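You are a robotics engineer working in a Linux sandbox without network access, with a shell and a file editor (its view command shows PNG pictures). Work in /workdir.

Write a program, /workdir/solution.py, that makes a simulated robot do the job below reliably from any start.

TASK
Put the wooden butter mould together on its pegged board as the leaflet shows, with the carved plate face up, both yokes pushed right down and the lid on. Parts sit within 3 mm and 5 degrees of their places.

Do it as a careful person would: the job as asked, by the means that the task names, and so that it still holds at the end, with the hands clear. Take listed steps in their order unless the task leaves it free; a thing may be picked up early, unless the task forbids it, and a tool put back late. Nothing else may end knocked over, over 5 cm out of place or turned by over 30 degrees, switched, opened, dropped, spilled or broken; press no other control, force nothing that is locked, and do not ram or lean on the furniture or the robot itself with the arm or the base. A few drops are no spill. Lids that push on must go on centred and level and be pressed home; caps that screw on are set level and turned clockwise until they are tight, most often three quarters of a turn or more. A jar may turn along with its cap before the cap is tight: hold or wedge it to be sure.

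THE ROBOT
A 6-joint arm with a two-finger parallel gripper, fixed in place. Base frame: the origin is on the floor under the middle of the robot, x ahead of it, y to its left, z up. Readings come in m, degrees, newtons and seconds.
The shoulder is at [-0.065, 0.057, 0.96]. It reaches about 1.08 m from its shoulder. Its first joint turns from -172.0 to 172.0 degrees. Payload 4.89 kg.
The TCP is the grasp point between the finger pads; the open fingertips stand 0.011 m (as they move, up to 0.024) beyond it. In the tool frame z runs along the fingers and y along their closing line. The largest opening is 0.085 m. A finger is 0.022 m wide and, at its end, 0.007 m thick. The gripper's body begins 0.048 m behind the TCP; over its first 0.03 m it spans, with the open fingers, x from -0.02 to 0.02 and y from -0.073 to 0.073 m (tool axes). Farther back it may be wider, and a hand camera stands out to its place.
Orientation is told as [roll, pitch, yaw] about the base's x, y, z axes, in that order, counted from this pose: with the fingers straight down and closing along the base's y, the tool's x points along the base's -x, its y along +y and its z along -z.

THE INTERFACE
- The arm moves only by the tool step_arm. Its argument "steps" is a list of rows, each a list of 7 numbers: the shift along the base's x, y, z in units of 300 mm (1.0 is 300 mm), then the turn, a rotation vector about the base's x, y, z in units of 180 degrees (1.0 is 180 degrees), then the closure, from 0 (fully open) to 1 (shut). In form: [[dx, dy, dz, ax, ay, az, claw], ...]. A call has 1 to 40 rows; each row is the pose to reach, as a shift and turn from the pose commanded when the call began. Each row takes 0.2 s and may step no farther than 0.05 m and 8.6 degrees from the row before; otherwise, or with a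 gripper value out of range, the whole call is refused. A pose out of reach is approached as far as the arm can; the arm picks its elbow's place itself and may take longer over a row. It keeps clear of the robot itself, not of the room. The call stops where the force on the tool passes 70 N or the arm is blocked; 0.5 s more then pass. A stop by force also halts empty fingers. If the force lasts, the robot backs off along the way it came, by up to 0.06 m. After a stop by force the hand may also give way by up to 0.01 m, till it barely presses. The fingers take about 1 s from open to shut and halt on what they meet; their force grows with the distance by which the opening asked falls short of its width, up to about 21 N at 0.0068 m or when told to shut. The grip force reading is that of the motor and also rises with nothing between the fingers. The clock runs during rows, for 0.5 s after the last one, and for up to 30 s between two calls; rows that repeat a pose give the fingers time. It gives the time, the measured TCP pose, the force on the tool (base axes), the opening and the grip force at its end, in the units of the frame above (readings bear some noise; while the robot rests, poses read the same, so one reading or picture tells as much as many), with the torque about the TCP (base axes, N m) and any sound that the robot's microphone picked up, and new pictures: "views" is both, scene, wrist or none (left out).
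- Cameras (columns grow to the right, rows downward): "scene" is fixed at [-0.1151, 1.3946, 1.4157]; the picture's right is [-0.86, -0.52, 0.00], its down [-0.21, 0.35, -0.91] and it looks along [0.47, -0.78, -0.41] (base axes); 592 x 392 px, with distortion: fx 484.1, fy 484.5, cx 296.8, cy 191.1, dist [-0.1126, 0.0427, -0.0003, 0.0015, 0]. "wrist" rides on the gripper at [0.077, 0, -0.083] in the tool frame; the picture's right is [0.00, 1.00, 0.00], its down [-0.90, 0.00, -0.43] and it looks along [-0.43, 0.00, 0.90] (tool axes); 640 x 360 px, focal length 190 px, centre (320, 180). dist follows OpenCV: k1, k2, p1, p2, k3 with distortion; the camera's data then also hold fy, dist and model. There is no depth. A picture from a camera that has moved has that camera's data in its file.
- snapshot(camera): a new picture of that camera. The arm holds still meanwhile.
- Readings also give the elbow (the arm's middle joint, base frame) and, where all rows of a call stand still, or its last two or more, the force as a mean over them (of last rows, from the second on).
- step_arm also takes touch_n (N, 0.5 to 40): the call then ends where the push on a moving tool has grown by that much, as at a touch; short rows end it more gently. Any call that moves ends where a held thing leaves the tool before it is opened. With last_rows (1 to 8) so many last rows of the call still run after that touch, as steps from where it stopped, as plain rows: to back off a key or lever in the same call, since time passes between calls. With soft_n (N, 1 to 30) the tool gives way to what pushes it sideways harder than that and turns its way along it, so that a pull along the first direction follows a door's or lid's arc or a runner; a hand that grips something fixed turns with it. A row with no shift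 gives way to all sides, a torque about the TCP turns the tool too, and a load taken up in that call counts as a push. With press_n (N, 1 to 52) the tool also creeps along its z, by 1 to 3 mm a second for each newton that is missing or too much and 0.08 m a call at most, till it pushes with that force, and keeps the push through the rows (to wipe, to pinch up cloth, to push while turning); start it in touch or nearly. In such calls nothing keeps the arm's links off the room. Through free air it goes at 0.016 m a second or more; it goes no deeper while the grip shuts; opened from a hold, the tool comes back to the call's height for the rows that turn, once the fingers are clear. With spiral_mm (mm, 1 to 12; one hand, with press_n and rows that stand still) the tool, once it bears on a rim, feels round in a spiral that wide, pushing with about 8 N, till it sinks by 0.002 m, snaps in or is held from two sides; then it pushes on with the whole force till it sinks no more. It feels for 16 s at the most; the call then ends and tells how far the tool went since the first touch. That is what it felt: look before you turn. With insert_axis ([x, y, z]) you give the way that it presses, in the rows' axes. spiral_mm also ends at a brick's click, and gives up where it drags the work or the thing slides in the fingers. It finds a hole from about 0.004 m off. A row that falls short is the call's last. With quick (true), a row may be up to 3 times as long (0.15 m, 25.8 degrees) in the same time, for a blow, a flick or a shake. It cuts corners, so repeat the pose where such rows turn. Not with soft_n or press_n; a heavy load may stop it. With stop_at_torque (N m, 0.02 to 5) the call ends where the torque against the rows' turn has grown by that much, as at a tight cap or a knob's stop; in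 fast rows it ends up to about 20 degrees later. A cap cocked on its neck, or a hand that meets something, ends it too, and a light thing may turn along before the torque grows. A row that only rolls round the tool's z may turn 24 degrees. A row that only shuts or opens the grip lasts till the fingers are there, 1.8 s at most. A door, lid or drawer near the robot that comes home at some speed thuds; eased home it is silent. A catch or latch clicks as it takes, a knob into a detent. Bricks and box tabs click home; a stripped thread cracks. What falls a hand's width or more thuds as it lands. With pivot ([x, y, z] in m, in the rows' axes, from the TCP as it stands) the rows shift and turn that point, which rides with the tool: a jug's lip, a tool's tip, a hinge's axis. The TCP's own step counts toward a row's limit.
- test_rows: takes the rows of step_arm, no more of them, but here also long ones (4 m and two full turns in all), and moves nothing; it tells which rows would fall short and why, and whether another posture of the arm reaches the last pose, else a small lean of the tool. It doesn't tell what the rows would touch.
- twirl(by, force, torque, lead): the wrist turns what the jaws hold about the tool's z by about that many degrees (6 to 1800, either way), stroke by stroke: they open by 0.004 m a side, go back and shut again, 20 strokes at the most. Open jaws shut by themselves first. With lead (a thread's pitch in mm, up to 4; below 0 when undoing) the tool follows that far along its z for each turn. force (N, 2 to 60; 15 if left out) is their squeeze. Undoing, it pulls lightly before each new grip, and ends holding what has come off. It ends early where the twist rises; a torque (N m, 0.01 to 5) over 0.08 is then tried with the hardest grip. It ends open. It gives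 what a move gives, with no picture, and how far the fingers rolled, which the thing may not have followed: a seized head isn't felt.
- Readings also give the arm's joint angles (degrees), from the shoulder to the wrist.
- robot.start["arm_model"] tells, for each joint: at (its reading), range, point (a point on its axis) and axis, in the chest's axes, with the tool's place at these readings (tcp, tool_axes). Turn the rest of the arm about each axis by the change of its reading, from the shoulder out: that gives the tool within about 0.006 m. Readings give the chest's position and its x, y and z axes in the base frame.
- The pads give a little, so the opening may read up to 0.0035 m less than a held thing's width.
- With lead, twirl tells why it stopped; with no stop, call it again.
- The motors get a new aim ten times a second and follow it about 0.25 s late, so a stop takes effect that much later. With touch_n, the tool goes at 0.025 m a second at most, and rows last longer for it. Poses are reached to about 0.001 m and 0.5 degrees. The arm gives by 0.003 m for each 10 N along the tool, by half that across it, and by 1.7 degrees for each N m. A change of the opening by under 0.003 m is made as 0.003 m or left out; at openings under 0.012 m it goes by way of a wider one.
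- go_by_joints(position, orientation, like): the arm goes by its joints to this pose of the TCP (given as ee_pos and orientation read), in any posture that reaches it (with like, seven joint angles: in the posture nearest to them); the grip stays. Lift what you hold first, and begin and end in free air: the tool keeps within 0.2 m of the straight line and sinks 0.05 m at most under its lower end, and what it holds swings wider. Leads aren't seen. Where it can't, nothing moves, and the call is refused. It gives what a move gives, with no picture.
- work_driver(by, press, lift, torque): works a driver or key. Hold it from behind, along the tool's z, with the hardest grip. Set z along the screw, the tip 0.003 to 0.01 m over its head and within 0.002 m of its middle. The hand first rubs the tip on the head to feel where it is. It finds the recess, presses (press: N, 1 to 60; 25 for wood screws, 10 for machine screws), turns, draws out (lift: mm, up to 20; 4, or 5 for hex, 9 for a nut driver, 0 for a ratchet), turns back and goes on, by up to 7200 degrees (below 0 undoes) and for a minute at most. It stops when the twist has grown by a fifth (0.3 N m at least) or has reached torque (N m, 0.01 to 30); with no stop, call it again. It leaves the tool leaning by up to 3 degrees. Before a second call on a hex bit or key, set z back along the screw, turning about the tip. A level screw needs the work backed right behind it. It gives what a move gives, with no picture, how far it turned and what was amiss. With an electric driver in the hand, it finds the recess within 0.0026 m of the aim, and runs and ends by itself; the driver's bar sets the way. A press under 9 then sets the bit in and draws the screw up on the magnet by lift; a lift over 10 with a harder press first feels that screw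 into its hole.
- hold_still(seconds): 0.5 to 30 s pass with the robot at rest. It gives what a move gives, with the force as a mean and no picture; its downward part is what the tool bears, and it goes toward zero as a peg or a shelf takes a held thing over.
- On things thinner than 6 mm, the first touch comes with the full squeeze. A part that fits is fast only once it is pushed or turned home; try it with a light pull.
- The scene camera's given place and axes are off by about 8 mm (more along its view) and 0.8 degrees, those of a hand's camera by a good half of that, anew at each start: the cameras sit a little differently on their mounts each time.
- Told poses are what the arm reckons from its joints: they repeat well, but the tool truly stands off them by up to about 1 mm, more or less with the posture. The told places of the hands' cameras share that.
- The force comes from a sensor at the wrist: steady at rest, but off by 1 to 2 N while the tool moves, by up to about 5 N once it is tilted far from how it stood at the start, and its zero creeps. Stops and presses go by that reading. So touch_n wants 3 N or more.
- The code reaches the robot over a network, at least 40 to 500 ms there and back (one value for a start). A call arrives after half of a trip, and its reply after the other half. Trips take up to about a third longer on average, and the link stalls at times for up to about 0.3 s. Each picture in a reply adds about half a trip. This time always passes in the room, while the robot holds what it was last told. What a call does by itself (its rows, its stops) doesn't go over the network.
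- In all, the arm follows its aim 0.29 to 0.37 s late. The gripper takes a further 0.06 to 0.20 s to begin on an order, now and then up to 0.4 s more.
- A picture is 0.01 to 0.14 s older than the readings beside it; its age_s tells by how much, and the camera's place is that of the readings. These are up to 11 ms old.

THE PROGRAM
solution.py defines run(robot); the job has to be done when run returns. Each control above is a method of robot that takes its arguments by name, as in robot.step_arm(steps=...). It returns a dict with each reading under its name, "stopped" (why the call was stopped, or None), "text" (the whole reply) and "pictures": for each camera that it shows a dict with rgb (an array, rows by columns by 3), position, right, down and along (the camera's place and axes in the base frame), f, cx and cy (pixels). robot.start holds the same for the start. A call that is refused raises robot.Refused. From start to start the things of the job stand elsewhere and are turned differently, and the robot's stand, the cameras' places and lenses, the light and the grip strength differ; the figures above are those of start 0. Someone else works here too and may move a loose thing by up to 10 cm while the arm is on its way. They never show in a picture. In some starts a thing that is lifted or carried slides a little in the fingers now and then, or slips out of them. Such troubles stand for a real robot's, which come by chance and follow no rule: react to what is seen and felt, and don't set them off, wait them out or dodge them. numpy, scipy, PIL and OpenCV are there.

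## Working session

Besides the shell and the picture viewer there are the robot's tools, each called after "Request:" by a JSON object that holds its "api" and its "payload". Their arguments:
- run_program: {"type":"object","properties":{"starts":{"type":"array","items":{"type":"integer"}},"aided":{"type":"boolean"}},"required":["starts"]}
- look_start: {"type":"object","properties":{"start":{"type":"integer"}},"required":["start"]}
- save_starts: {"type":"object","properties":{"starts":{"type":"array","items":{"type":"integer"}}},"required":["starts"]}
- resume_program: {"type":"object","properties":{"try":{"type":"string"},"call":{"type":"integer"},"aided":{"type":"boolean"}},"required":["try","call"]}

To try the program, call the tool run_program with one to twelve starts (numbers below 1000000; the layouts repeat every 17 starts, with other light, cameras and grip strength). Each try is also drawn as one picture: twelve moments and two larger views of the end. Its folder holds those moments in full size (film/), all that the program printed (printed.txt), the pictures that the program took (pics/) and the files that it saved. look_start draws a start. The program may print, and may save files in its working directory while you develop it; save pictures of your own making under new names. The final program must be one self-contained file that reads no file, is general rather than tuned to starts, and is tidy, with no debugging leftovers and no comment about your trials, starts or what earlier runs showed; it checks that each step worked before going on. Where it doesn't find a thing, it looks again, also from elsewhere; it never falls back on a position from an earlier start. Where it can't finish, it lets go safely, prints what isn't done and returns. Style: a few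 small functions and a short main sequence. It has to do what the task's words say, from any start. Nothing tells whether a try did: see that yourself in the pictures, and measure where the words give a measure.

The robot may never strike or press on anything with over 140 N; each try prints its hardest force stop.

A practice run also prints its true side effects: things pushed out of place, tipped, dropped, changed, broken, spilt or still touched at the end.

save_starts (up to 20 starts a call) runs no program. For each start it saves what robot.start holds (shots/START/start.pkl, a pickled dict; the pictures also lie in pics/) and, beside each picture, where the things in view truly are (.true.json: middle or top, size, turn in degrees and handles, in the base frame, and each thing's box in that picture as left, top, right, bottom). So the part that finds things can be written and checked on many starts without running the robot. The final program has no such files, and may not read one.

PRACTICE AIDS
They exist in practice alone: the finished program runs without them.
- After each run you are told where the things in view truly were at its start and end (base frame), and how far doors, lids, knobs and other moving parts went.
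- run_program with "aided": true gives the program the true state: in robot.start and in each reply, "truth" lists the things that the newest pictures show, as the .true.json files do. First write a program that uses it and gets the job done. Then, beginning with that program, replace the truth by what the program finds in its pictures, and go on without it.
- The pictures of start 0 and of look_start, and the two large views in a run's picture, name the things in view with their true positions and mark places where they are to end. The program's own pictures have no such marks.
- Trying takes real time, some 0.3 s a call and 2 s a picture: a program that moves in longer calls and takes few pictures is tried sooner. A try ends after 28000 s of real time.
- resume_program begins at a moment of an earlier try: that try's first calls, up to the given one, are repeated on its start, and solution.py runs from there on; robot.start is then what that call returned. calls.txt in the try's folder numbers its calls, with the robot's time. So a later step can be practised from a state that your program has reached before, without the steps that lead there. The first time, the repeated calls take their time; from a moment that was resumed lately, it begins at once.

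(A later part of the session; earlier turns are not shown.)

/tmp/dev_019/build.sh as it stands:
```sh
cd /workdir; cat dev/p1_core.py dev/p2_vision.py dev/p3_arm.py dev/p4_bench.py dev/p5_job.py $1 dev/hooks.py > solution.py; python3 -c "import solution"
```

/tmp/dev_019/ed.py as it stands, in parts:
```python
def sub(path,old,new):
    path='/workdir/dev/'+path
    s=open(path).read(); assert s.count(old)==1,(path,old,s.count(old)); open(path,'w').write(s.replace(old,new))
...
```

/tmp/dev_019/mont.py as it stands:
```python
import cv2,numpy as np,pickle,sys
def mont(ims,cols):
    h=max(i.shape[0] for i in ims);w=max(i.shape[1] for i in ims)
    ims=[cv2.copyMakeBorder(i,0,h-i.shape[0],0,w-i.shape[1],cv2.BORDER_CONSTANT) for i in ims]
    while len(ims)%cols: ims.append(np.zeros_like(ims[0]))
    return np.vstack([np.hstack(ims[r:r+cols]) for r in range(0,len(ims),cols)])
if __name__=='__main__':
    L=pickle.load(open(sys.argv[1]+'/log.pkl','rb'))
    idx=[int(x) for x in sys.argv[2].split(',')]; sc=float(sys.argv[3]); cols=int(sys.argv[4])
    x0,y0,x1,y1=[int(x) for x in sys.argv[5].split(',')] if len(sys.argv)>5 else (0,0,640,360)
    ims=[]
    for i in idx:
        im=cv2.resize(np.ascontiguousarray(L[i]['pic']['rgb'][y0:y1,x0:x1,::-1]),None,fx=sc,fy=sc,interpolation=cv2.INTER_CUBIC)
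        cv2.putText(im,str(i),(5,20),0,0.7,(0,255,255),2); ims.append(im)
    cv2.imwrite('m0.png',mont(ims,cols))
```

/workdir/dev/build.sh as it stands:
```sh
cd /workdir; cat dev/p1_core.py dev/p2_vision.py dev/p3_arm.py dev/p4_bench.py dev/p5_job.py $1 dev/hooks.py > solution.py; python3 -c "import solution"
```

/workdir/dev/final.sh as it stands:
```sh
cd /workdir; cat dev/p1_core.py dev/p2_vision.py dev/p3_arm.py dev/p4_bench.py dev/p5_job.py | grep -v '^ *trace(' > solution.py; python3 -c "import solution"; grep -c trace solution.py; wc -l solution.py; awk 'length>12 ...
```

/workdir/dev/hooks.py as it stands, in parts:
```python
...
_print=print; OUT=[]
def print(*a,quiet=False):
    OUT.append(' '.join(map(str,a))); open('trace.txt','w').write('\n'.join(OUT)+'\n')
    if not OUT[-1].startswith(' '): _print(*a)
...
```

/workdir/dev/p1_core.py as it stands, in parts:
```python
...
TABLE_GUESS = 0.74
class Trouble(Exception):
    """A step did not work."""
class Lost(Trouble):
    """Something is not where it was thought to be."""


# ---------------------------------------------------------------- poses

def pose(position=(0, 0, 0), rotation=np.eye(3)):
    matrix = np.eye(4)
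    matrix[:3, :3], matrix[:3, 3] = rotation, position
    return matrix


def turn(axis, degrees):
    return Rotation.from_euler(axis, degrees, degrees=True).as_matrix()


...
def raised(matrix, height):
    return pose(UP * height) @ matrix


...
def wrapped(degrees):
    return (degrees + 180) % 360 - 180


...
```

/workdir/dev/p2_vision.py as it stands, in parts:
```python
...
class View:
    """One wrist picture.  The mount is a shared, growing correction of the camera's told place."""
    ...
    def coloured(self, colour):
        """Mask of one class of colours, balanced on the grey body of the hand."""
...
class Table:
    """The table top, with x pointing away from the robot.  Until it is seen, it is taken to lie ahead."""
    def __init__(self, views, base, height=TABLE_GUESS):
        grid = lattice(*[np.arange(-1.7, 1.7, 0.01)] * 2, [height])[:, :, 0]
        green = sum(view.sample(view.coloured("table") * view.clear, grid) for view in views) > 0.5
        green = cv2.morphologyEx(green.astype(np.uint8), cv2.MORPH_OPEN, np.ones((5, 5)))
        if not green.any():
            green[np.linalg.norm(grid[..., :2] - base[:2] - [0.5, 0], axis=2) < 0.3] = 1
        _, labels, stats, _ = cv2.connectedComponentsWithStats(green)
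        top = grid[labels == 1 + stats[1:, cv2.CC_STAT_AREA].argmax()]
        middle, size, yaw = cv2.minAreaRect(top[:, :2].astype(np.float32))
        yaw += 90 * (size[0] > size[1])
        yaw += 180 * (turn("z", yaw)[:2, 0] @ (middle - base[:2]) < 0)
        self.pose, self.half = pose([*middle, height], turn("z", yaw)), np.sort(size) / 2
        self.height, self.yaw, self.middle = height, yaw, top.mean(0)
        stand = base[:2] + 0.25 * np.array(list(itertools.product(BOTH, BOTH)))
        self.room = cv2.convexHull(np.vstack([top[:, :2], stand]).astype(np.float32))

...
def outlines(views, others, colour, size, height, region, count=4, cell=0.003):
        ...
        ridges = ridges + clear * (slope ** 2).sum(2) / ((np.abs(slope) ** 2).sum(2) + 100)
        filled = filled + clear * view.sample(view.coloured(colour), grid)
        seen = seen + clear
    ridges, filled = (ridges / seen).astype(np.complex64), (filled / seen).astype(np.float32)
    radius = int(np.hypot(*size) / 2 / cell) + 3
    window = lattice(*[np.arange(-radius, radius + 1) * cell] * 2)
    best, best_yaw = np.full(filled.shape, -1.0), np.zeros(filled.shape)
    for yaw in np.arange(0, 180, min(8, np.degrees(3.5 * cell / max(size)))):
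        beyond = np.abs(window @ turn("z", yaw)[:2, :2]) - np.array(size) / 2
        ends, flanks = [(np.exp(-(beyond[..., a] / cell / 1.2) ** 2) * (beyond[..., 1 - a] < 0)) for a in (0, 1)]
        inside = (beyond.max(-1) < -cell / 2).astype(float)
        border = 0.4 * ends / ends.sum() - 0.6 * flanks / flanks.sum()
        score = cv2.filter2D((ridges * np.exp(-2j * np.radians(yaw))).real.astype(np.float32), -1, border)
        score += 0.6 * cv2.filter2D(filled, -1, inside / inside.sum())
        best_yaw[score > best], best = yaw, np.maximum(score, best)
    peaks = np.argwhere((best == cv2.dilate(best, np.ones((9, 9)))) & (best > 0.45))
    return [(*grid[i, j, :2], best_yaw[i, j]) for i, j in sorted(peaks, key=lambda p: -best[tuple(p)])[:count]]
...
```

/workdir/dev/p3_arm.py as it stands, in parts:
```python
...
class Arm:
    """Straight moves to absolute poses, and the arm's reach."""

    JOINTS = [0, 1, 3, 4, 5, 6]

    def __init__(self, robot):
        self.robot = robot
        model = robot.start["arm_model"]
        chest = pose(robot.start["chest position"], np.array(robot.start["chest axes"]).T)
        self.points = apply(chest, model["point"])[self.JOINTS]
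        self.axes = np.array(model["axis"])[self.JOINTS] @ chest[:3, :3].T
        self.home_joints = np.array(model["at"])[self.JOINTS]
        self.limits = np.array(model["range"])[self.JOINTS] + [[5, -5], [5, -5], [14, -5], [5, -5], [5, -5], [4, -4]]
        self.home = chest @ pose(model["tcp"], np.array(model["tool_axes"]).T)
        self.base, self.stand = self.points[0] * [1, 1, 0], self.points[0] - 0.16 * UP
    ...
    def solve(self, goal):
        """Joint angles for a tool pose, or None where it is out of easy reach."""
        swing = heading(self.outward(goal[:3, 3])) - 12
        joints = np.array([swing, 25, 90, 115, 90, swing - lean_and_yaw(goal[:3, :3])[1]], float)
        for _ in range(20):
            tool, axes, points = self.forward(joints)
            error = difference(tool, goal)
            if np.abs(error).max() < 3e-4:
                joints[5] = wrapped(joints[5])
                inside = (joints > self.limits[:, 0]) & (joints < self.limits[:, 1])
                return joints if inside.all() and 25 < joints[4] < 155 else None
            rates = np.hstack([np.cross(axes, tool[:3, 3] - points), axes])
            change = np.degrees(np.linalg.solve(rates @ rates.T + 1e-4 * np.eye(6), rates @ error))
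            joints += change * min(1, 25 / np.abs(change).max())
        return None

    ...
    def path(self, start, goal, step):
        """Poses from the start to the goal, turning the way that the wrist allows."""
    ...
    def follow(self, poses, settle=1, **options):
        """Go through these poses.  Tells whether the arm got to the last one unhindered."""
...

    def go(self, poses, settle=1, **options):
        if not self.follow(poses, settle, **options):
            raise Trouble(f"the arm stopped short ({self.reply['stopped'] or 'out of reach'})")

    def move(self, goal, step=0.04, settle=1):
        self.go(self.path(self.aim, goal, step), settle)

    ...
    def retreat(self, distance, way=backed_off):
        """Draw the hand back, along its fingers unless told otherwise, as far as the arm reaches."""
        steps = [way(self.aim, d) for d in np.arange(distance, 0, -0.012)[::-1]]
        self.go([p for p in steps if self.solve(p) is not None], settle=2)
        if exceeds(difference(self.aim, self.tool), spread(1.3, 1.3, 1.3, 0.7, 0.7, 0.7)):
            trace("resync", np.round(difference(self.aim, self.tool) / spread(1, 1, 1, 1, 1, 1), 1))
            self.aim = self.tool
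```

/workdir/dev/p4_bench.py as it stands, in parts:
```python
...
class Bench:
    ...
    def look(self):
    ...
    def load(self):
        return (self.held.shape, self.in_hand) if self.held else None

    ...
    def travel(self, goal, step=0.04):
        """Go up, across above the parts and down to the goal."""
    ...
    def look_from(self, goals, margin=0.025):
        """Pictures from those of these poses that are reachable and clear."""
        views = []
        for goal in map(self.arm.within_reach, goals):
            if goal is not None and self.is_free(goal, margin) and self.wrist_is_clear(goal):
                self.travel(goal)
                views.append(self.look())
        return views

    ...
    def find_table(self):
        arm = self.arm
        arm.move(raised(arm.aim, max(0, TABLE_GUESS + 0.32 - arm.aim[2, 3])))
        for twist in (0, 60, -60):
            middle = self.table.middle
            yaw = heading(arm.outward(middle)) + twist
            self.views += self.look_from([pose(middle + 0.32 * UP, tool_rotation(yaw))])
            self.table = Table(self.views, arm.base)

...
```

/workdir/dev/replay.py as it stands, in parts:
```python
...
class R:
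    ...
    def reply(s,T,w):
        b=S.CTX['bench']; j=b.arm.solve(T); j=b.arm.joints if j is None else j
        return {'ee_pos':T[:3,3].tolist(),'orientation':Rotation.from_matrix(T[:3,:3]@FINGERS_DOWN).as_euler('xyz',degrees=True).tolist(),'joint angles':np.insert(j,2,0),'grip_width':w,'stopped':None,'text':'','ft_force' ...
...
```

```bash
cd /workdir && python3 - <<'E'
import sys; sys.path.insert(0,'dev')
from ed import *
sub('p1_core.py','''    """Something is not where it was thought to be."""
''','''    """Something is not where it was thought to be."""


class OutOfReach(Trouble):
    """The arm could not take up a pose."""
''')
sub('p2_vision.py','''        yaw += 90 * (size[0] > size[1])
''','''        beyond = np.abs((base[:2] - middle) @ turn("z", yaw)[:2, :2]) - np.array(size) / 2
        if beyond[1] > beyond[0]:
            yaw, size = yaw + 90, size[::-1]
''')
sub('p2_vision.py','np.sort(size) / 2','np.array(size) / 2')
sub('p3_arm.py','''    JOINTS = [0, 1, 3, 4, 5, 6]
''','''    JOINTS = [0, 1, 3, 4, 5, 6]
    # Swings of the first joint, and how far the second may then lean back before the elbow nears the robot's mast.
    LEAN_BACK = (5, 25, 100), (-50, -18, -5)
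''')
sub('p3_arm.py','''                return joints if inside.all() and 25 < joints[4] < 155 else None
''','''                easy = 25 < joints[4] < 155 and joints[1] > np.interp(joints[0], *self.LEAN_BACK)
                return joints if inside.all() and easy else None
''')
sub('p3_arm.py','''    def go(self, poses, settle=1, **options):
        if not self.follow(poses, settle, **options):
            raise Trouble(f"the arm stopped short ({self.reply['stopped'] or 'out of reach'})")
''','''    def hindrance(self):
        reason = self.reply["stopped"]
        return Trouble(f"the arm was {reason}") if reason else OutOfReach("a pose is out of reach")

    def go(self, poses, settle=1, **options):
        if not self.follow(poses, settle, **options):
            raise self.hindrance()
''')
sub('p3_arm.py','''            raise Trouble(f"the arm stopped short ({self.reply['stopped'] or 'out of reach'})")
        return touched''','''            raise self.hindrance()
        return touched''')
sub('p3_arm.py','''        self.go([p for p in steps if self.solve(p) is not None], settle=2)
''','''        with contextlib.suppress(OutOfReach):
            self.go([p for p in steps if self.solve(p) is not None], settle=2)
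''')
sub('p4_bench.py','''                self.travel(goal)
                views.append(self.look())
''','''                with contextlib.suppress(OutOfReach):
                    self.travel(goal)
                    views.append(self.look())
''')
E
grep -n "_look_from" -A9 dev/hooks.py | tail -12; sh dev/build.sh; export OMP_NUM_THREADS=1; python3 - <<'E'
import sys,pickle,glob;sys.path.insert(0,'dev')
from fake import *
out=[]
for f in sorted(glob.glob('runs/0[2-4]*/log.pkl')):
    L=pickle.load(open(f,'rb'))
    if len(L)<30 or L[0]['things']: continue
    def view(k):
        l=L[k]; p=dict(l['pic']); p['rgb']=cv2.imdecode(p['rgb'],1); return View(p,l['tool'],l['opening'],np.eye(4))
    V=[view(k) for k in range(9)]; base=np.array([.06,0,0])
    a,b=Table(V[:3],base),Table(V,base); out.append((round(wrapped(a.yaw-b.yaw)),round(wrapped(b.yaw)),tuple(np.round(b.half,2).tolist())))
S._print(len(out),sorted(set(o[0] for o in out)),sorted(set(o[1] for o in out)),min(o[2] for o in out),max(o[2] for o in out))
for d in sorted(glob.glob('shots/*')):
    class R: start=pickle.load(open(d+'/start.pkl','rb'))
    arm=Arm(R); S._print(d[6:],np.round(arm.joints[:2]).tolist(),[arm.solve(raised(arm.tool,h)) is not None for h in (0,.05)],end=' | ')
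E
```

```text
66:def _look_from(self,goals,margin=0.025):
67-    views=[]
68-    for g0 in goals:
69-        goal=self.arm.within_reach(g0)
70-        if goal is not None and self.is_free(goal,margin) and self.wrist_is_clear(goal):
71-            self.travel(goal); views.append(self.look())
72-        else:
73-            near=goal is not None and self.others() and min(self.others(),key=lambda t:self.gap(goal,self.arm.opening,[o for o in self.others() if o is not t],self.load)).name
74-            print('     skipped view',np.round(g0[:3,3],3).tolist(),goal is not None and (round(self.gap(goal,self.arm.opening,load=self.load),4),near,self.wrist_is_clear(goal),np.round(self.arm.solve(goal)).tolist()))
75-    return views
76:Bench.look_from=_look_from
38 [-1, 0, 1] [0, 1, 45] (0.44, 0.58) (0.75, 0.83)
0 [65.0, -6.0] [True, True] | 1 [19.0, 13.0] [True, True] | 10 [2.0, 1.0] [True, True] | 11 [58.0, 8.0] [True, True] | 12 [18.0, 14.0] [True, True] | 13 [12.0, -10.0] [True, True] | 14 [41.0, -10.0] [True, True] | 15 [31.0, 2.0] [True, True] | 16 [-14.0, 0.0] [True, True] | 2 [50.0, 12.0] [True, True] | 3 [-19.0, 1.0] [True, True] | 4 [30.0, 1.0] [True, True] | 48 [4.0, -3.0] [True, True] | 5 [-0.0, 9.0] [True, True] | 6 [69.0, 1.0] [True, True] | 63 [45.0, 14.0] [True, True] | 7 [-32.0, -0.0] [True, True] | 8 [-74.0, -12.0] [True, True] | 9 [19.0, 6.0] [True, True] | 
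```

```bash
cd /workdir && python3 - <<'E'
import sys; sys.path.insert(0,'dev')
from ed import *
sub('p4_bench.py','''        arm.move(raised(arm.aim, max(0, TABLE_GUESS + 0.32 - arm.aim[2, 3])))
''','''        arm.retreat(TABLE_GUESS + 0.32 - arm.aim[2, 3], raised)
''')
sub('hooks.py','''            self.travel(goal); views.append(self.look())
''','''            try: self.travel(goal); views.append(self.look())
            except OutOfReach: print('     skipped view OUT OF REACH')
''')
E
sh dev/build.sh; export OMP_NUM_THREADS=1; python3 - <<'E'
import sys,pickle,glob;sys.path.insert(0,'dev')
from fake import *
from mont import mont
for f in sorted(glob.glob('runs/0[2-4]*/log.pkl')):
    L=pickle.load(open(f,'rb'))
    if len(L)<30 or L[0]['things']: continue
    def view(k):
        l=L[k]; p=dict(l['pic']); p['rgb']=cv2.imdecode(p['rgb'],1); return View(p,l['tool'],l['opening'],np.eye(4))
    V=[view(k) for k in range(9)]; b=Table(V,np.array([.06,0,0]))
    if b.half[0]>.48 or b.half[1]>.63:
        S._print(f,b.half,b.pose[:2,3])
        ims=[]
        for v in V[:8]:
            im=v.image[...,2::-1].astype(np.uint8).copy(); im[(v.coloured('table')*v.clear)>0]//=np.uint8([1,1,4]); ims.append(cv2.resize(im,None,fx=.5,fy=.5))
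        cv2.imwrite('m0.png',mont(ims,4))
E
```

```text
runs/027_start50/log.pkl [0.75113004 0.82827222] [0.42643923 0.39659682]
```

```bash
cd /workdir; ls; ls dev; sh dev/final.sh; wc -l solution.py; ls runs | tail -5
```

```text
dev
log.pkl
m0.png
m1.png
pics
runs
shots
solution.py
start0
trace.txt
z.png
base.py
brief.sh
build.sh
cal5.pkl
chk.py
collect.py
drops.sh
ed.py
exp1.py
fake.py
final.sh
final_v1.py
final_v2.py
final_v3.py
final_v4.py
flip.py
g1.py
h1.py
hooks.py
l1.py
m1.py
m2.py
meas.py
mont.py
mos.py
moves.py
o1.py
odd.sh
p1.py
p1_core.py
p2_vision.py
p3_arm.py
p4_bench.py
p5_job.py
phys.py
rec.sh
replay.py
resume.py
show.py
t1.py
t2.py
t3.py
t4.py
w1.py
wig.py
0
1617 solution.py
1617 solution.py
043_start65
043_start66
045_start63
046_start63
047_start63
```

View /workdir/m0.png

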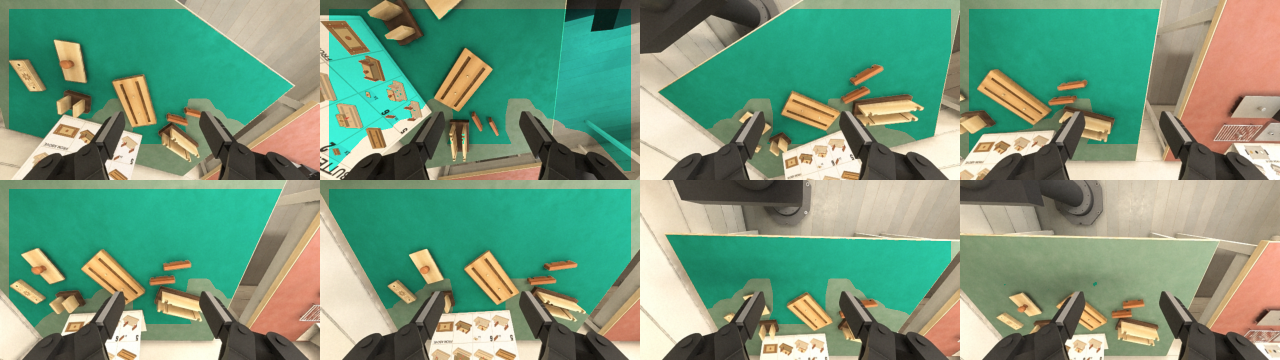

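```bash
cd /workdir; cat dev/p1_core.py dev/p2_vision.py
```

```text
"""Assemble the wooden butter mould on its pegged board.

Every part is a small solid model that is fitted to the edges in the wrist
camera's pictures: on the table, in the hand and on the mould.  Lengths are in
metres (millimetres in the models) and poses are 4 x 4 matrices.
"""
import contextlib
import copy
import functools
import itertools

import cv2
import numpy as np
from numpy.linalg import inv as inverse
from scipy.spatial.transform import Rotation

MM = 0.001
UP = np.array([0.0, 0.0, 1.0])
FINGERS_DOWN = np.diag([-1.0, 1.0, -1.0])
FULL_OPENING = 0.085
TABLE_GUESS = 0.74


class Trouble(Exception):
    """A step did not work."""


class Lost(Trouble):
    """Something is not where it was thought to be."""


class OutOfReach(Trouble):
    """The arm could not take up a pose."""


# ---------------------------------------------------------------- poses

def pose(position=(0, 0, 0), rotation=np.eye(3)):
    matrix = np.eye(4)
    matrix[:3, :3], matrix[:3, 3] = rotation, position
    return matrix


def turn(axis, degrees):
    return Rotation.from_euler(axis, degrees, degrees=True).as_matrix()


def from_rotvec(vector):
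    return Rotation.from_rotvec(vector).as_matrix()


def to_rotvec(rotation):
    return Rotation.from_matrix(rotation).as_rotvec()


def apply(matrix, points):
    return np.asarray(points) @ matrix[:3, :3].T + matrix[:3, 3]


def raised(matrix, height):
    return pose(UP * height) @ matrix


def backed_off(tool, distance):
    return tool @ pose([0, 0, -distance])


def nudge(six):
    """The small motion given by a shift and a rotation vector."""
    return pose(six[:3], from_rotvec(six[3:]))


def difference(a, b):
    """Shift and rotation vector, in base axes, that lead from pose a to pose b."""
    return np.r_[b[:3, 3] - a[:3, 3], to_rotvec(b[:3, :3] @ a[:3, :3].T)]


def spread(x, y, z, about_x, about_y, about_z):
    """How far a pose may be off, from millimetres and degrees."""
    return np.r_[np.array([x, y, z]) * MM, np.radians([about_x, about_y, about_z])]


def exceeds(motion, limits):
    return bool((np.abs(motion) > limits).any())


def unit(vectors):
    return vectors / np.maximum(np.linalg.norm(vectors, axis=-1, keepdims=True), 1e-12)


def wrapped(degrees):
    return (degrees + 180) % 360 - 180


def heading(vector):
    return np.degrees(np.arctan2(vector[1], vector[0]))


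def lean_and_yaw(rotation):
    """Split a tool orientation into a lean (rotation vector) and a yaw (degrees)."""
    axis = np.cross(-UP, rotation[:, 2])
    lean = unit(axis) * np.arctan2(np.linalg.norm(axis), -rotation[2, 2])
    return lean, heading((from_rotvec(-lean) @ rotation @ FINGERS_DOWN)[:, 0])


def tool_rotation(yaw, forward=0.0):
    """Fingers down at this yaw, then swung forward, away from the camera's side."""
    return turn("z", yaw) @ turn("y", -forward) @ FINGERS_DOWN


def fingertip(opening):
    """How far the fingertips stand beyond the TCP."""
    return np.sqrt(0.0571 ** 2 - (opening / 2 - 0.0049) ** 2) - 0.0323


# ---------------------------------------------------------------- models

def box(half_length, half_width, bottom, top, x=0.0, y=0.0):
    return np.array([[x - half_length, y - half_width, bottom], [x + half_length, y + half_width, top]]) * MM


def lattice(*coordinates):
    return np.stack(np.meshgrid(*coordinates, indexing="ij"), -1)


def skin_of(boxes, pitch):
    """Points all over the faces of these boxes."""
    points = []
    for low, high in boxes:
        grid = lattice(*[np.linspace(a, b, int((b - a) / pitch) + 2) for a, b in zip(low, high)])
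        points.append(grid[((grid == low) | (grid == high)).any(-1)])
    return np.vstack(points)


class Shape:
    """Boxes less cuts, with x the long way and z up.  Bumps are round bits without sharp edges."""

    def __init__(self, colour, solids, cuts=(), bumps=(), pitch=0.005):
        planes = [np.unique([b[:, axis] for b in [*solids, *cuts]]) for axis in range(3)]
        centres = lattice(*[(p[1:] + p[:-1]) / 2 for p in planes])
        filled = np.zeros(centres.shape[:3], bool)
        for index, (low, high) in enumerate([*solids, *cuts]):
            filled[((centres > low) & (centres < high)).all(-1)] = index < len(solids)
        cells = np.stack([lattice(*[p[:-1] for p in planes]), lattice(*[p[1:] for p in planes])], -2)
        self.colour, self.main_box = colour, solids[-1]
        self.boxes = np.array([*cells[filled], *bumps])
        self.bounds = np.array([[p[0] for p in planes], [p[-1] for p in planes]])
        self.size = self.bounds[1] - self.bounds[0]
        self.centre = self.bounds.mean(0)
        self.symmetric = bool((filled == filled[::-1, ::-1]).all() and np.allclose(planes[1], -planes[1][::-1]))
        self.skin = skin_of([*solids, *bumps], pitch)
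        self.middles, self.spans, self.faces = map(np.array, zip(*self.edge_pieces(planes, filled)))

    def distance(self, points):
        """The least distance of these points from the shape's outer box; below zero inside it."""
        beyond = np.maximum(self.skin.min(0) - points, points - self.skin.max(0))
        return (np.linalg.norm(np.maximum(beyond, 0), axis=1) + np.minimum(beyond.max(1), 0)).min()

    def with_edges(self, chosen):
        """The same shape with only some of its edge pieces."""
        shape = copy.copy(self)
        shape.middles, shape.spans, shape.faces = self.middles[chosen], self.spans[chosen], self.faces[chosen]
        return shape

    @staticmethod
    def edge_pieces(planes, filled):
        """Short pieces of the outside edges: middle, span and the normals of their two faces."""
        for a, b, c in ((0, 1, 2), (1, 2, 0), (2, 0, 1)):
            cell = np.pad(filled, 1).transpose(a, b, c)[1:-1]
            around = np.stack([cell[:, :-1, :-1], cell[:, :-1, 1:], cell[:, 1:, :-1], cell[:, 1:, 1:]], -1)
            for i, j, k in np.argwhere(around.sum(-1) == 1):
                start, length = planes[a][i], planes[a][i + 1] - planes[a][i]
                corner, axes = around[i, j, k].argmax(), np.eye(3)[[a, b, c]]
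                faces = axes[1:] * [[1 - 2 * (corner // 2)], [1 - 2 * (corner % 2)]]
                count = round(length / np.clip(length / 4, 0.005, 0.009))
                for n in range(count):
                    middle = np.array([start + (n + 0.5) * length / count, planes[b][j], planes[c][k]]) @ axes
                    yield middle, axes[0] * length / count, faces


BOTH = (-1, 1)
BEVEL = 0.8 * MM
BOARD = Shape("pale", [box(130, 65, 0, 22)], [box(113.7, 6.7, 12, 22, y=34 * s) for s in BOTH],
              [box(4, 4, 22, 30, x=48 * s) for s in BOTH])
PLATE = Shape("pale", [box(64, 27, 0, 16)])
SIDE = Shape("pale", [box(113, 6, 0, 72)],
             [box(6.7, 2.6, 0, 72, x=71 * s, y=3.4) for s in BOTH] + [box(7.7, 6, 60, 72, x=94 * s) for s in BOTH])
END = Shape("pale", [box(32.5, 6, 0, 62)])
YOKE = Shape("red", [box(54, 7, 0, 38)], [box(6.7, 7, 0, 12, x=34 * s) for s in BOTH])
LID = Shape("pale", [box(64, 27, 0, 12), box(74, 40, 12, 19)], bumps=[box(15, 15, 19, 50)])
LONG_HOLDER = Shape("wood", [box(125, 50, 0, 22)])
SHORT_HOLDER = Shape("wood", [box(50, 45, 0, 22)])
LEAFLET = Shape("white", [box(210, 96, 0, 2)], pitch=0.015,
                bumps=[box(210, 96 - 16 * n, 44 * n, 44 * n + 44, y=16 * n) for n in range(6)])


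class Thing:
    def __init__(self, name, shape, place=np.eye(4)):
        self.name, self.shape, self.pose = name, shape, place
        self.found = self.handled = False
        self.missed_grips = 0

    @property
    def centre(self):
        return apply(self.pose, self.shape.centre)

    @property
    def skin(self):
        return apply(self.pose, self.shape.skin)

    @property
    def level_frame(self):
        """Axes at the centre with z up and x along one of the thing's level edges."""
        edge = self.pose[:3, int(abs(self.pose[2, 0]) > 0.7)]
        return pose(self.centre, turn("z", heading(edge)))

    def reverse(self):
        self.pose = self.pose @ pose(UP * self.shape.size, turn("y", 180))

    def encloses(self, point):
        point = apply(inverse(self.pose), point)
        return ((point > self.shape.boxes[:, 0] - MM) & (point < self.shape.boxes[:, 1] + MM)).all(1).any()

    def hides(self, points, eye):
        """Which of the points this thing hides from the eye."""
        back = inverse(self.pose)
        points = apply(back, points)
        rays = unit(apply(back, eye) - points) + 1e-9
        hidden = np.zeros(len(points), bool)
        near = np.linalg.norm(np.cross(self.shape.centre - points, rays), axis=1) < np.linalg.norm(self.shape.size)
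        depths = (self.shape.boxes - points[near, None, None]) / rays[near, None, None]
        enter, leave = depths.min(2).max(-1), depths.max(2).min(-1)
        hidden[near] = (leave > np.maximum(enter, 0) + 0.3 * MM).any(1)
        return hidden


def hand_slabs(opening):
    """The hand as rounded slabs, mirrored in y: x from, x to, (y, z) of both ends, radius."""
    h, t = opening / 2 / MM, fingertip(opening) / MM
    crank = np.radians(39 - 46 * opening / FULL_OPENING)
    knuckle = 30.6 + 31.7 * np.cos(crank), -83 + 31.7 * np.sin(crank)
    return MM * np.array([[-11, 11, h + 3.7, t - 3.7, h + 3.7, t - 36, 3.7],
                          [-8, 8, h + 8, t - 20, h + 8, t - 44, 6],
                          [-13.5, 13.5, h + 8, t - 44.6, h + 26, t - 50.6, 6],
                          [-19.5, 19.5, h + 7.8, t - 44.6, 12.7, -76.6, 6],
                          [-13.5, 13.5, h + 26, t - 50.6, *knuckle, 6.5],
                          [-20, 20, 0, -68, 15, -68, 20],
                          [-60, 40, 0, -120, 0, -280, 40],
                          [40, 100, 0, -100, 5, -100, 25]])


def slab_points(slab):
    x0, x1, y0, z0, y1, z1, radius = slab
    return np.array([[x, y + radius * np.cos(a), z + radius * np.sin(a)] for x in (x0, x1)
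                     for y, z in ((y0, z0), (y1, z1)) for a in np.arange(8) * np.pi / 4])


def hand_points(opening):
    return np.vstack([slab_points(slab) * [1, side, 1] for slab in hand_slabs(opening) for side in BOTH])


def hand_distance(points, opening):
    """The least distance of these points, in the tool's frame, from the hand."""
    points = points[np.argsort(np.linalg.norm(points - [0.02, 0, -0.05], axis=1))[:6000]]
    x, profile, gaps = points[:, 0], np.c_[np.abs(points[:, 1]), points[:, 2]], []
    for x0, x1, y0, z0, y1, z1, radius in hand_slabs(opening):
        line, offsets = np.array([y1 - y0, z1 - z0]), profile - [y0, z0]
        beside = np.linalg.norm(offsets - np.outer(np.clip(offsets @ line / (line @ line), 0, 1), line), axis=1)
        gaps.append(np.hypot(np.maximum(np.maximum(x0 - x, x - x1), 0), np.maximum(beside - radius, 0)).min())
    return min(gaps)


# ---------------------------------------------------------------- pictures

def camera_pose(picture):
    axes = np.array([picture["right"], picture["down"], picture["along"]]).T
    return pose(picture["position"], Rotation.from_matrix(axes).as_matrix())


class View:
    """One wrist picture.  The mount is a shared, growing correction of the camera's told place."""

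    def __init__(self, picture, tool, opening, mount):
        rgb = cv2.GaussianBlur(picture["rgb"].astype(np.float32), (0, 0), 0.6)
        self.image = np.dstack([rgb, 2 * (rgb[..., 0] - rgb[..., 1])])
        self.told = camera_pose(picture)
        self.focal, self.middle = picture["f"], np.array([picture["cx"], picture["cy"]]) - 0.5
        self.tool, self.opening, self.mount = tool, opening, mount
        self.clear = self.beside_the_hand()

    @property
    def camera(self):
        return self.told @ self.mount

    def project(self, points):
        local = apply(inverse(self.camera), points)
        return (local[..., :2] / np.maximum(local[..., 2:], 1e-3) * self.focal + self.middle).astype(np.float32)

    def beside_the_hand(self):
        """Mask of the pixels that neither the hand nor the picture's border spoils."""
        mask = np.zeros(self.image.shape[:2], np.float32)
        mask[3:-3, 3:-3] = 1
        for slab, side in itertools.product(hand_slabs(self.opening)[:6], BOTH):
            self.blank(mask, apply(self.tool, slab_points(slab) * [1, side, 1]))
        calibrated = not np.allclose(self.mount, np.eye(4))
        return cv2.erode(mask, np.ones((5, 5) if calibrated else (31, 31)), borderValue=1) * mask

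    def sample(self, layer, points):
        return cv2.remap(layer, self.project(points), None, cv2.INTER_LINEAR)

    def blank(self, mask, points, margin=0):
        """Clear the mask inside the outline of these points."""
        if len(points):
            outline = cv2.convexHull(self.project(points).clip(-5000, 5000).round().astype(np.int32))
            cv2.fillConvexPoly(mask, outline, 0)
            cv2.polylines(mask, [outline], True, 0, 1 + 2 * margin)

    def coloured(self, colour):
        """Mask of one class of colours, balanced on the grey body of the hand."""
        red, green, blue = np.log(self.image[..., :3] + 4).transpose(2, 0, 1)
        hand = np.s_[-22:-4, 290:350]
        redness, warmth = red - green - (red - green)[hand].mean(), red - blue - (red - blue)[hand].mean()
        table = cv2.blur(redness, (3, 3)) < -0.1
        brightness = green - np.median(green[table]) if table.any() else green - green.mean()
        wood = (warmth > 0.2) & (redness > 0)
        return {"table": table, "wood": wood, "red": wood & (redness > 0.27),
                "pale": wood & (redness < 0.33) & (brightness > -0.35),
                "white": ~table & (warmth < 0.2) & (brightness > 0)}[colour].astype(np.float32)


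# ---------------------------------------------------------------- fitting models to edges

class Edges:
    """The visible edge pieces of some things in one view, and the picture's edges across each."""

    STEP = 0.25

    def __init__(self, view, things, others):
        eye = view.camera[:3, 3]
        corners = np.vstack([apply(t.pose, t.shape.middles) for t in things])
        spans = np.vstack([t.shape.spans @ t.pose[:3, :3].T for t in things])
        faces = np.vstack([t.shape.faces @ t.pose[:3, :3].T for t in things])
        facing = np.einsum("nfk,nk->nf", faces, unit(eye - corners))
        crease = facing.min(1) > 0
        rounding = unit(np.einsum("nfk,nf->nk", faces, np.where(crease[:, None], 1, np.abs(facing[:, ::-1]))))
        points = corners + BEVEL * (rounding - faces.sum(1))
        ends = np.stack([points - 0.35 * spans, points + 0.35 * spans], 1)
        along = np.diff(view.project(ends), axis=1)[:, 0]
        grazed = facing.min(1) < np.minimum(0.6 * np.linalg.norm(eye - corners, axis=1), 0.12)
        seen = (facing.max(1) > 0) & ~(crease & grazed) & (np.linalg.norm(along, axis=1) > 1)
        seen &= view.sample(view.clear, ends).min(1) > 0.9
        for thing in [*things, *others]:
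            seen[seen] = ~thing.hides(corners[seen], eye)
        self.view, self.points, self.along = view, points[seen], along[seen]
< truncated lines 356-422 >
... on the nearest edges, with a prior that counts the motion so far."""
    offsets, strengths, weights = gather(edges, 4)
    scaled, change = slopes * sigma, np.zeros(len(sigma))
    for width in (1.5, 1.0, 0.7, 0.5):
        misses = offsets - (scaled @ change)[:, None]
        merit = strengths / (1 + (misses / width) ** 2) ** 2
        trust = merit.max(1) * weights / 0.7 ** 2
        change = np.linalg.solve(scaled.T * trust @ scaled + np.eye(len(sigma)),
                                 scaled.T @ (trust * offsets[merit.argmax(1)]) - moved / (sigma + 1e-9))
    return change * sigma


def support(views, things, others, unseen=0.0):
    """The share of the visible edge pieces that lie on edges of the pictures."""
    edges = visible_edges(views, things, others)
    if sum(len(e.points) for e in edges) < 10:
        return unseen
    offsets, strengths, weights = gather(edges, 4)
    return float(np.average((strengths * np.exp(-(offsets / 1.4) ** 4)).max(1), weights=weights))


def fit(views, things, others, sigma, frame=None, mount_sigma=np.zeros(6)):
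    """Move the things as one body (and the camera's mount, if free) onto the edges.  Gives the support."""
    frame = things[0].level_frame if frame is None else frame
    sigma, moved = np.r_[sigma, mount_sigma], np.zeros(12)
    for breadth in (1.0, 0.8, 0.25, None, None):
        edges = visible_edges(views, things, others)
        if not edges:
            return 0.0
        slopes = np.vstack([np.hstack([e.by_motion(frame), e.by_mount()]) for e in edges])
        change = roam(edges, slopes, sigma * breadth) if breadth else settle(edges, slopes, sigma, moved)
        moved += change
        motion = frame @ nudge(change[:6]) @ inverse(frame)
        for thing in things:
            thing.pose = motion @ thing.pose
        views[0].mount[:] = views[0].mount @ nudge(change[6:])
    return support(views, things, others)


# ---------------------------------------------------------------- searching

class Table:
    """The table top, with x pointing away from the robot.  Until it is seen, it is taken to lie ahead."""

    def __init__(self, views, base, height=TABLE_GUESS):
        grid = lattice(*[np.arange(-1.7, 1.7, 0.01)] * 2, [height])[:, :, 0]
        green = sum(view.sample(view.coloured("table") * view.clear, grid) for view in views) > 0.5
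        green = cv2.morphologyEx(green.astype(np.uint8), cv2.MORPH_OPEN, np.ones((5, 5)))
        if not green.any():
            green[np.linalg.norm(grid[..., :2] - base[:2] - [0.5, 0], axis=2) < 0.3] = 1
        _, labels, stats, _ = cv2.connectedComponentsWithStats(green)
        top = grid[labels == 1 + stats[1:, cv2.CC_STAT_AREA].argmax()]
        middle, size, yaw = cv2.minAreaRect(top[:, :2].astype(np.float32))
        beyond = np.abs((base[:2] - middle) @ turn("z", yaw)[:2, :2]) - np.array(size) / 2
        if beyond[1] > beyond[0]:
            yaw, size = yaw + 90, size[::-1]
        yaw += 180 * (turn("z", yaw)[:2, 0] @ (middle - base[:2]) < 0)
        self.pose, self.half = pose([*middle, height], turn("z", yaw)), np.array(size) / 2
        self.height, self.yaw, self.middle = height, yaw, top.mean(0)
        stand = base[:2] + 0.25 * np.array(list(itertools.product(BOTH, BOTH)))
        self.room = cv2.convexHull(np.vstack([top[:, :2], stand]).astype(np.float32))

    def inset(self, point):
        """How far a point is inside the space between the robot and the table's far edges, where no wall can be."""
        return cv2.pointPolygonTest(self.room, tuple(point[:2].tolist()), True)

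    def corners(self):
        return apply(self.pose, lattice(*np.outer(self.half, BOTH), [0]).reshape(-1, 3))


def locate_leaflet(views, table):
    """The pose on the table in which a leaning sheet covers the most white and has the most table beside it."""
    sheet = lattice(np.linspace(-0.19, 0.19, 7), [0], np.linspace(0.015, 0.2, 5)).reshape(-1, 3)
    border = np.vstack([sheet[:5] - [0.04, 0, 0], sheet[-5:] + [0.04, 0, 0], sheet[::5] - [0, 0.03, 0.015]])
    points = np.vstack([sheet, border])
    points[:, 1] += 0.73 * points[:, 2] - 0.096
    white, green = [[v.coloured(colour) * v.clear for v in views] for colour in ("white", "table")]
    rng, scale, limits = np.random.default_rng(0), np.array([0.4, 0.5, 2.0]), np.r_[table.half - 0.06, np.inf]
    elite = np.zeros((1, 3))
    for _ in range(9):
        tries = (elite[rng.integers(len(elite), size=6000)] + rng.normal(size=(6000, 3)) * scale).clip(-limits, limits)
        rotations = Rotation.from_euler("z", tries[:, 2]).as_matrix()
        places = apply(table.pose, points @ rotations.transpose(0, 2, 1) + (tries * [1, 1, 0])[:, None])
        score = sum(view.sample(w - g, places[:, :len(sheet)]).mean(1) + view.sample(g, places[:, len(sheet):]).mean(1)
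                    for view, w, g in zip(views, white, green))
        elite, scale = tries[np.argsort(-score)[:40]], scale * 0.5
    return table.pose @ pose(elite[0] * [1, 1, 0], turn("z", np.degrees(elite[0, 2])))


def outlines(views, others, colour, size, height, region, count=4, cell=0.003):
    """The likeliest places (x, y, yaw) of a level rectangle of this colour and size at this height."""
    (x0, y0), (x1, y1) = region[:, :2].min(0), region[:, :2].max(0)
    grid = lattice(np.arange(x0, x1, cell), np.arange(y0, y1, cell), [height])[:, :, 0]
    ridges, filled, seen = 0j, 0.0, 0.3
    for view in views:
        clear = view.clear.copy()
        for skin in (other.skin for other in others):
            view.blank(clear, skin[skin[:, 2] > height - 4 * MM])
        clear = cv2.erode(view.sample(clear, grid), np.ones((3, 3)))
        image = view.sample(view.image, grid)
        slope = cv2.Sobel(image, -1, 0, 1, scale=1 / 8) + 1j * cv2.Sobel(image, -1, 1, 0, scale=1 / 8)
        ridges = ridges + clear * (slope ** 2).sum(2) / ((np.abs(slope) ** 2).sum(2) + 100)
        filled = filled + clear * view.sample(view.coloured(colour), grid)
        seen = seen + clear
    ridges, filled = (ridges / seen).astype(np.complex64), (filled / seen).astype(np.float32)
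    radius = int(np.hypot(*size) / 2 / cell) + 3
    window = lattice(*[np.arange(-radius, radius + 1) * cell] * 2)
    best, best_yaw = np.full(filled.shape, -1.0), np.zeros(filled.shape)
    for yaw in np.arange(0, 180, min(8, np.degrees(3.5 * cell / max(size)))):
        beyond = np.abs(window @ turn("z", yaw)[:2, :2]) - np.array(size) / 2
        ends, flanks = [(np.exp(-(beyond[..., a] / cell / 1.2) ** 2) * (beyond[..., 1 - a] < 0)) for a in (0, 1)]
        inside = (beyond.max(-1) < -cell / 2).astype(float)
        border = 0.4 * ends / ends.sum() - 0.6 * flanks / flanks.sum()
        score = cv2.filter2D((ridges * np.exp(-2j * np.radians(yaw))).real.astype(np.float32), -1, border)
        score += 0.6 * cv2.filter2D(filled, -1, inside / inside.sum())
        best_yaw[score > best], best = yaw, np.maximum(score, best)
    peaks = np.argwhere((best == cv2.dilate(best, np.ones((9, 9)))) & (best > 0.45))
    return [(*grid[i, j, :2], best_yaw[i, j]) for i, j in sorted(peaks, key=lambda p: -best[tuple(p)])[:count]]


def shift_group(things, lead_pose):
    """Move the things as one body until the first has this pose."""
    motion = lead_pose @ inverse(things[0].pose)
    for thing in things:
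        thing.pose = motion @ thing.pose


def search(views, things, others, region, rests, count=4):
    """Put the things where they fit best in the region.  Rests are the first one's possible (rotation, floor)."""
    shape, best = things[0].shape, (0.0, things[0].pose)
    for rotation, floor in rests:
        size = np.abs(rotation @ shape.size)
        for x, y, yaw in outlines(views, others, shape.colour, size[:2], floor + size[2], region, count):
            for flip in (0, 180)[:1 + (len(things) > 1 or not shape.symmetric)]:
                shift_group(things, pose([x, y, floor + size[2] / 2], turn("z", yaw + flip) @ rotation)
                            @ pose(-shape.centre))
                score = fit(views, things, others, spread(8, 10, 0.5, 0, 0, 4))
                if score > best[0] and not any(other.encloses(things[0].centre) for other in others):
                    best = score, things[0].pose
    shift_group(things, best[1])
    return best[0]


# ---------------------------------------------------------------- searching for a part that lies anyhow

CORNERS = lattice(BOTH, BOTH, BOTH).reshape(-1, 3)
BOX_EDGES = np.array([(a, b) for a, b in itertools.combinations(range(8), 2) if (CORNERS[a] != CORNERS[b]).sum() == 1])


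class StrayEdges:
    """The edges in a view that no known thing explains, sorted into eight directions."""

    def __init__(self, view, others, colour):
        slope = cv2.Sobel(view.image, -1, 1, 0) + 1j * cv2.Sobel(view.image, -1, 0, 1)
        slope = np.sqrt((slope ** 2).sum(2))
        stray = cv2.Canny(slope.real.astype(np.int16), slope.imag.astype(np.int16), 40, 80, L2gradient=True)
        known = Edges(view, others, [])
        lines = known.pixels[:, None] + 0.75 * np.array(BOTH)[:, None] * known.along[:, None]
        cv2.polylines(stray, list(lines.round().astype(np.int32)), False, 0, 2)
        aligned = [np.abs(np.sin(np.angle(slope) - k * np.pi / 8)) > np.cos(0.33) for k in range(8)]
        self.distances = np.array([cv2.distanceTransform((stray * view.clear * a == 0).astype(np.uint8), cv2.DIST_L2, 3)
                                   for a in aligned])
        self.view, self.filled = view, np.where(view.clear, view.coloured("red" if colour == "red" else "wood"), 0.5)

    def rate(self, centres, rotations, half, blur):
        """How well boxes in these poses match the edges, to within blur pixels, and the colour."""
        view, (height, width) = self.view, self.filled.shape
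        corners = view.project(centres[:, None] + (CORNERS * half) @ rotations.transpose(0, 2, 1))
        corners = corners.clip(0, np.float32([width - 1, height - 1]))
        start, run = corners[:, BOX_EDGES[:, 0]], np.diff(corners[:, BOX_EDGES], axis=2)[:, :, 0]
        direction = np.round(np.arctan2(run[..., 1], run[..., 0]) * 8 / np.pi).astype(int) % 8
        x, y = np.array([start + t * run + 0.5 for t in (0.1, 0.3, 0.5, 0.7, 0.9)], int).transpose(3, 0, 1, 2)
        hits = np.where(view.clear[y, x], 1 / (1 + (self.distances[direction, y, x] / blur) ** 2), 0.25).mean(0)
        eye, outward = np.einsum("nk,nkj->nj", view.camera[:3, 3] - centres, rotations), CORNERS[BOX_EDGES].mean(1)
        weights = np.array([0, 1, 0.4])[(eye[:, None] * outward > half).sum(2)] * np.sqrt((outward == 0) @ half)
        x, y = (0.7 * corners + 0.3 * corners.mean(1, keepdims=True) + 0.5).astype(int).T
        return (hits * weights).sum(1) / (weights.sum(1) + 1e-9) + 0.4 * self.filled[y, x].mean(0)


def random_rests(spot, reach, half, count, rng):
    """Centres and rotations of boxes that lie or lean round a spot on the table, or on top of other things."""
    odds = 1 / half[::-1] / (1 / half).sum()
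    stands = np.array([np.eye(3), turn("x", 90), turn("y", 90)])[rng.choice(3, count, p=odds)]
    tilts = rng.normal(size=(count, 3)) * rng.choice([0, 0.15, 0.6], (count, 1))
    rotations = from_rotvec(np.outer(rng.uniform(0, 2 * np.pi, count), UP)) @ from_rotvec(tilts) @ stands
    heights = np.abs(rotations[:, 2]) @ half + rng.uniform(-0.06, 0.09, count).clip(0)
    return spot + np.c_[rng.normal(size=(count, 2)) * reach, heights], rotations


def likely_boxes(views, shape, others, spot, reach):
    """Poses of the shape's main box on stray edges: many random ones climb uphill, and the best go on."""
    half, rng = np.diff(shape.main_box, axis=0)[0] / 2, np.random.default_rng()
    strays = [StrayEdges(view, others, shape.colour) for view in views]
    levers = np.sqrt((half ** 2).sum() - half ** 2)

    def rate(centres, rotations, blur):
        sunk = np.maximum(spot[2] - 2 * MM + np.abs(rotations[:, 2]) @ half - centres[:, 2], 0)
        return np.mean([s.rate(centres, rotations, half, blur) for s in strays], axis=0) - 20 * sunk

    centres, rotations = random_rests(spot, reach, half, 100000, rng)
    for count, blur in ((2400, 6), (900, 4), (300, 2.5), (100, 1.5)):
        scores = rate(centres, rotations, blur)
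        best = np.argsort(-scores)[:count]
        centres, rotations, scores = centres[best], rotations[best], scores[best]
        for _ in range(50):
            strides = rng.normal(size=(count, 6)) * (rng.random((count, 6)) < 0.4) * blur * 1.2 * MM
            moved = centres + np.einsum("njk,nk->nj", rotations, strides[:, :3])
            turned = rotations @ from_rotvec(strides[:, 3:] / levers)
            tried = rate(moved, turned, blur)
            better = tried > scores
            centres[better], rotations[better], scores[better] = moved[better], turned[better], tried[better]
    boxes, extents = [], np.hstack([centres, np.abs(rotations * half).reshape(-1, 9)])
    for index in np.argsort(-scores):
        if all(np.abs(extents[index] - extents[other]).max() > 2 * MM for other in boxes):
            boxes.append(index)
    trace("boxes", np.round(scores[boxes[:5]], 2))
    return [pose(centres[index], rotations[index]) for index in boxes[:4]]


def search_anyhow(views, part, others, spot, reach):
    """Put the part where it fits best round the spot, however it is tilted.  Gives the support."""
    shape, best = part.shape, (0.0, part.pose)
    flips = [np.eye(3), turn("y", 90 if shape is END else 180), turn("z", 180), turn("x", 180)]
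    guesses = [place @ pose(rotation=flip) @ pose(-shape.main_box.mean(0))
               for place in likely_boxes(views, shape, others, spot, reach) for flip in flips[:4 - 2 * shape.symmetric]]
    for part.pose in [part.pose, *guesses]:
        score = fit(views, [part], others, spread(2, 2, 2, 2, 2, 2), frame=part.pose @ pose(shape.centre))
        if score > best[0] and not any(other.encloses(part.centre) for other in others if other.name != "holder"):
            best = score, part.pose
    part.pose = best[1]
    return best[0]


def is_reversed(views, part):
    """Whether an end or the plate, whose outlines look alike both ways up, is modelled the wrong way up."""
    if part.shape is not PLATE:
        return part.shape is END and part.pose[2, 2] < 0
    facing = [unit(apply(inverse(part.pose), view.camera[:3, 3]) - PLATE.centre)[2] for view in views]
    view, slant = max(zip(views, facing), key=lambda pair: abs(pair[1]))
    face = apply(part.pose, lattice(np.arange(-38, 39), np.arange(-14, 15), [16 * (slant > 0)])[:, :, 0] * MM)
    shades, clear = view.sample(view.image, face)[..., 1] + 1, view.sample(view.clear, face) > 0.9
    if abs(slant) < 0.4 or clear.sum() < 800:
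        return False
    contrast = shades / cv2.morphologyEx(shades, cv2.MORPH_CLOSE, np.ones((13, 13)))
    carved = np.percentile(contrast[clear], 6) < 0.8
    trace("carving", round(np.percentile(contrast[clear], 6), 2), round(slant, 2))
    return carved != (slant > 0)
```

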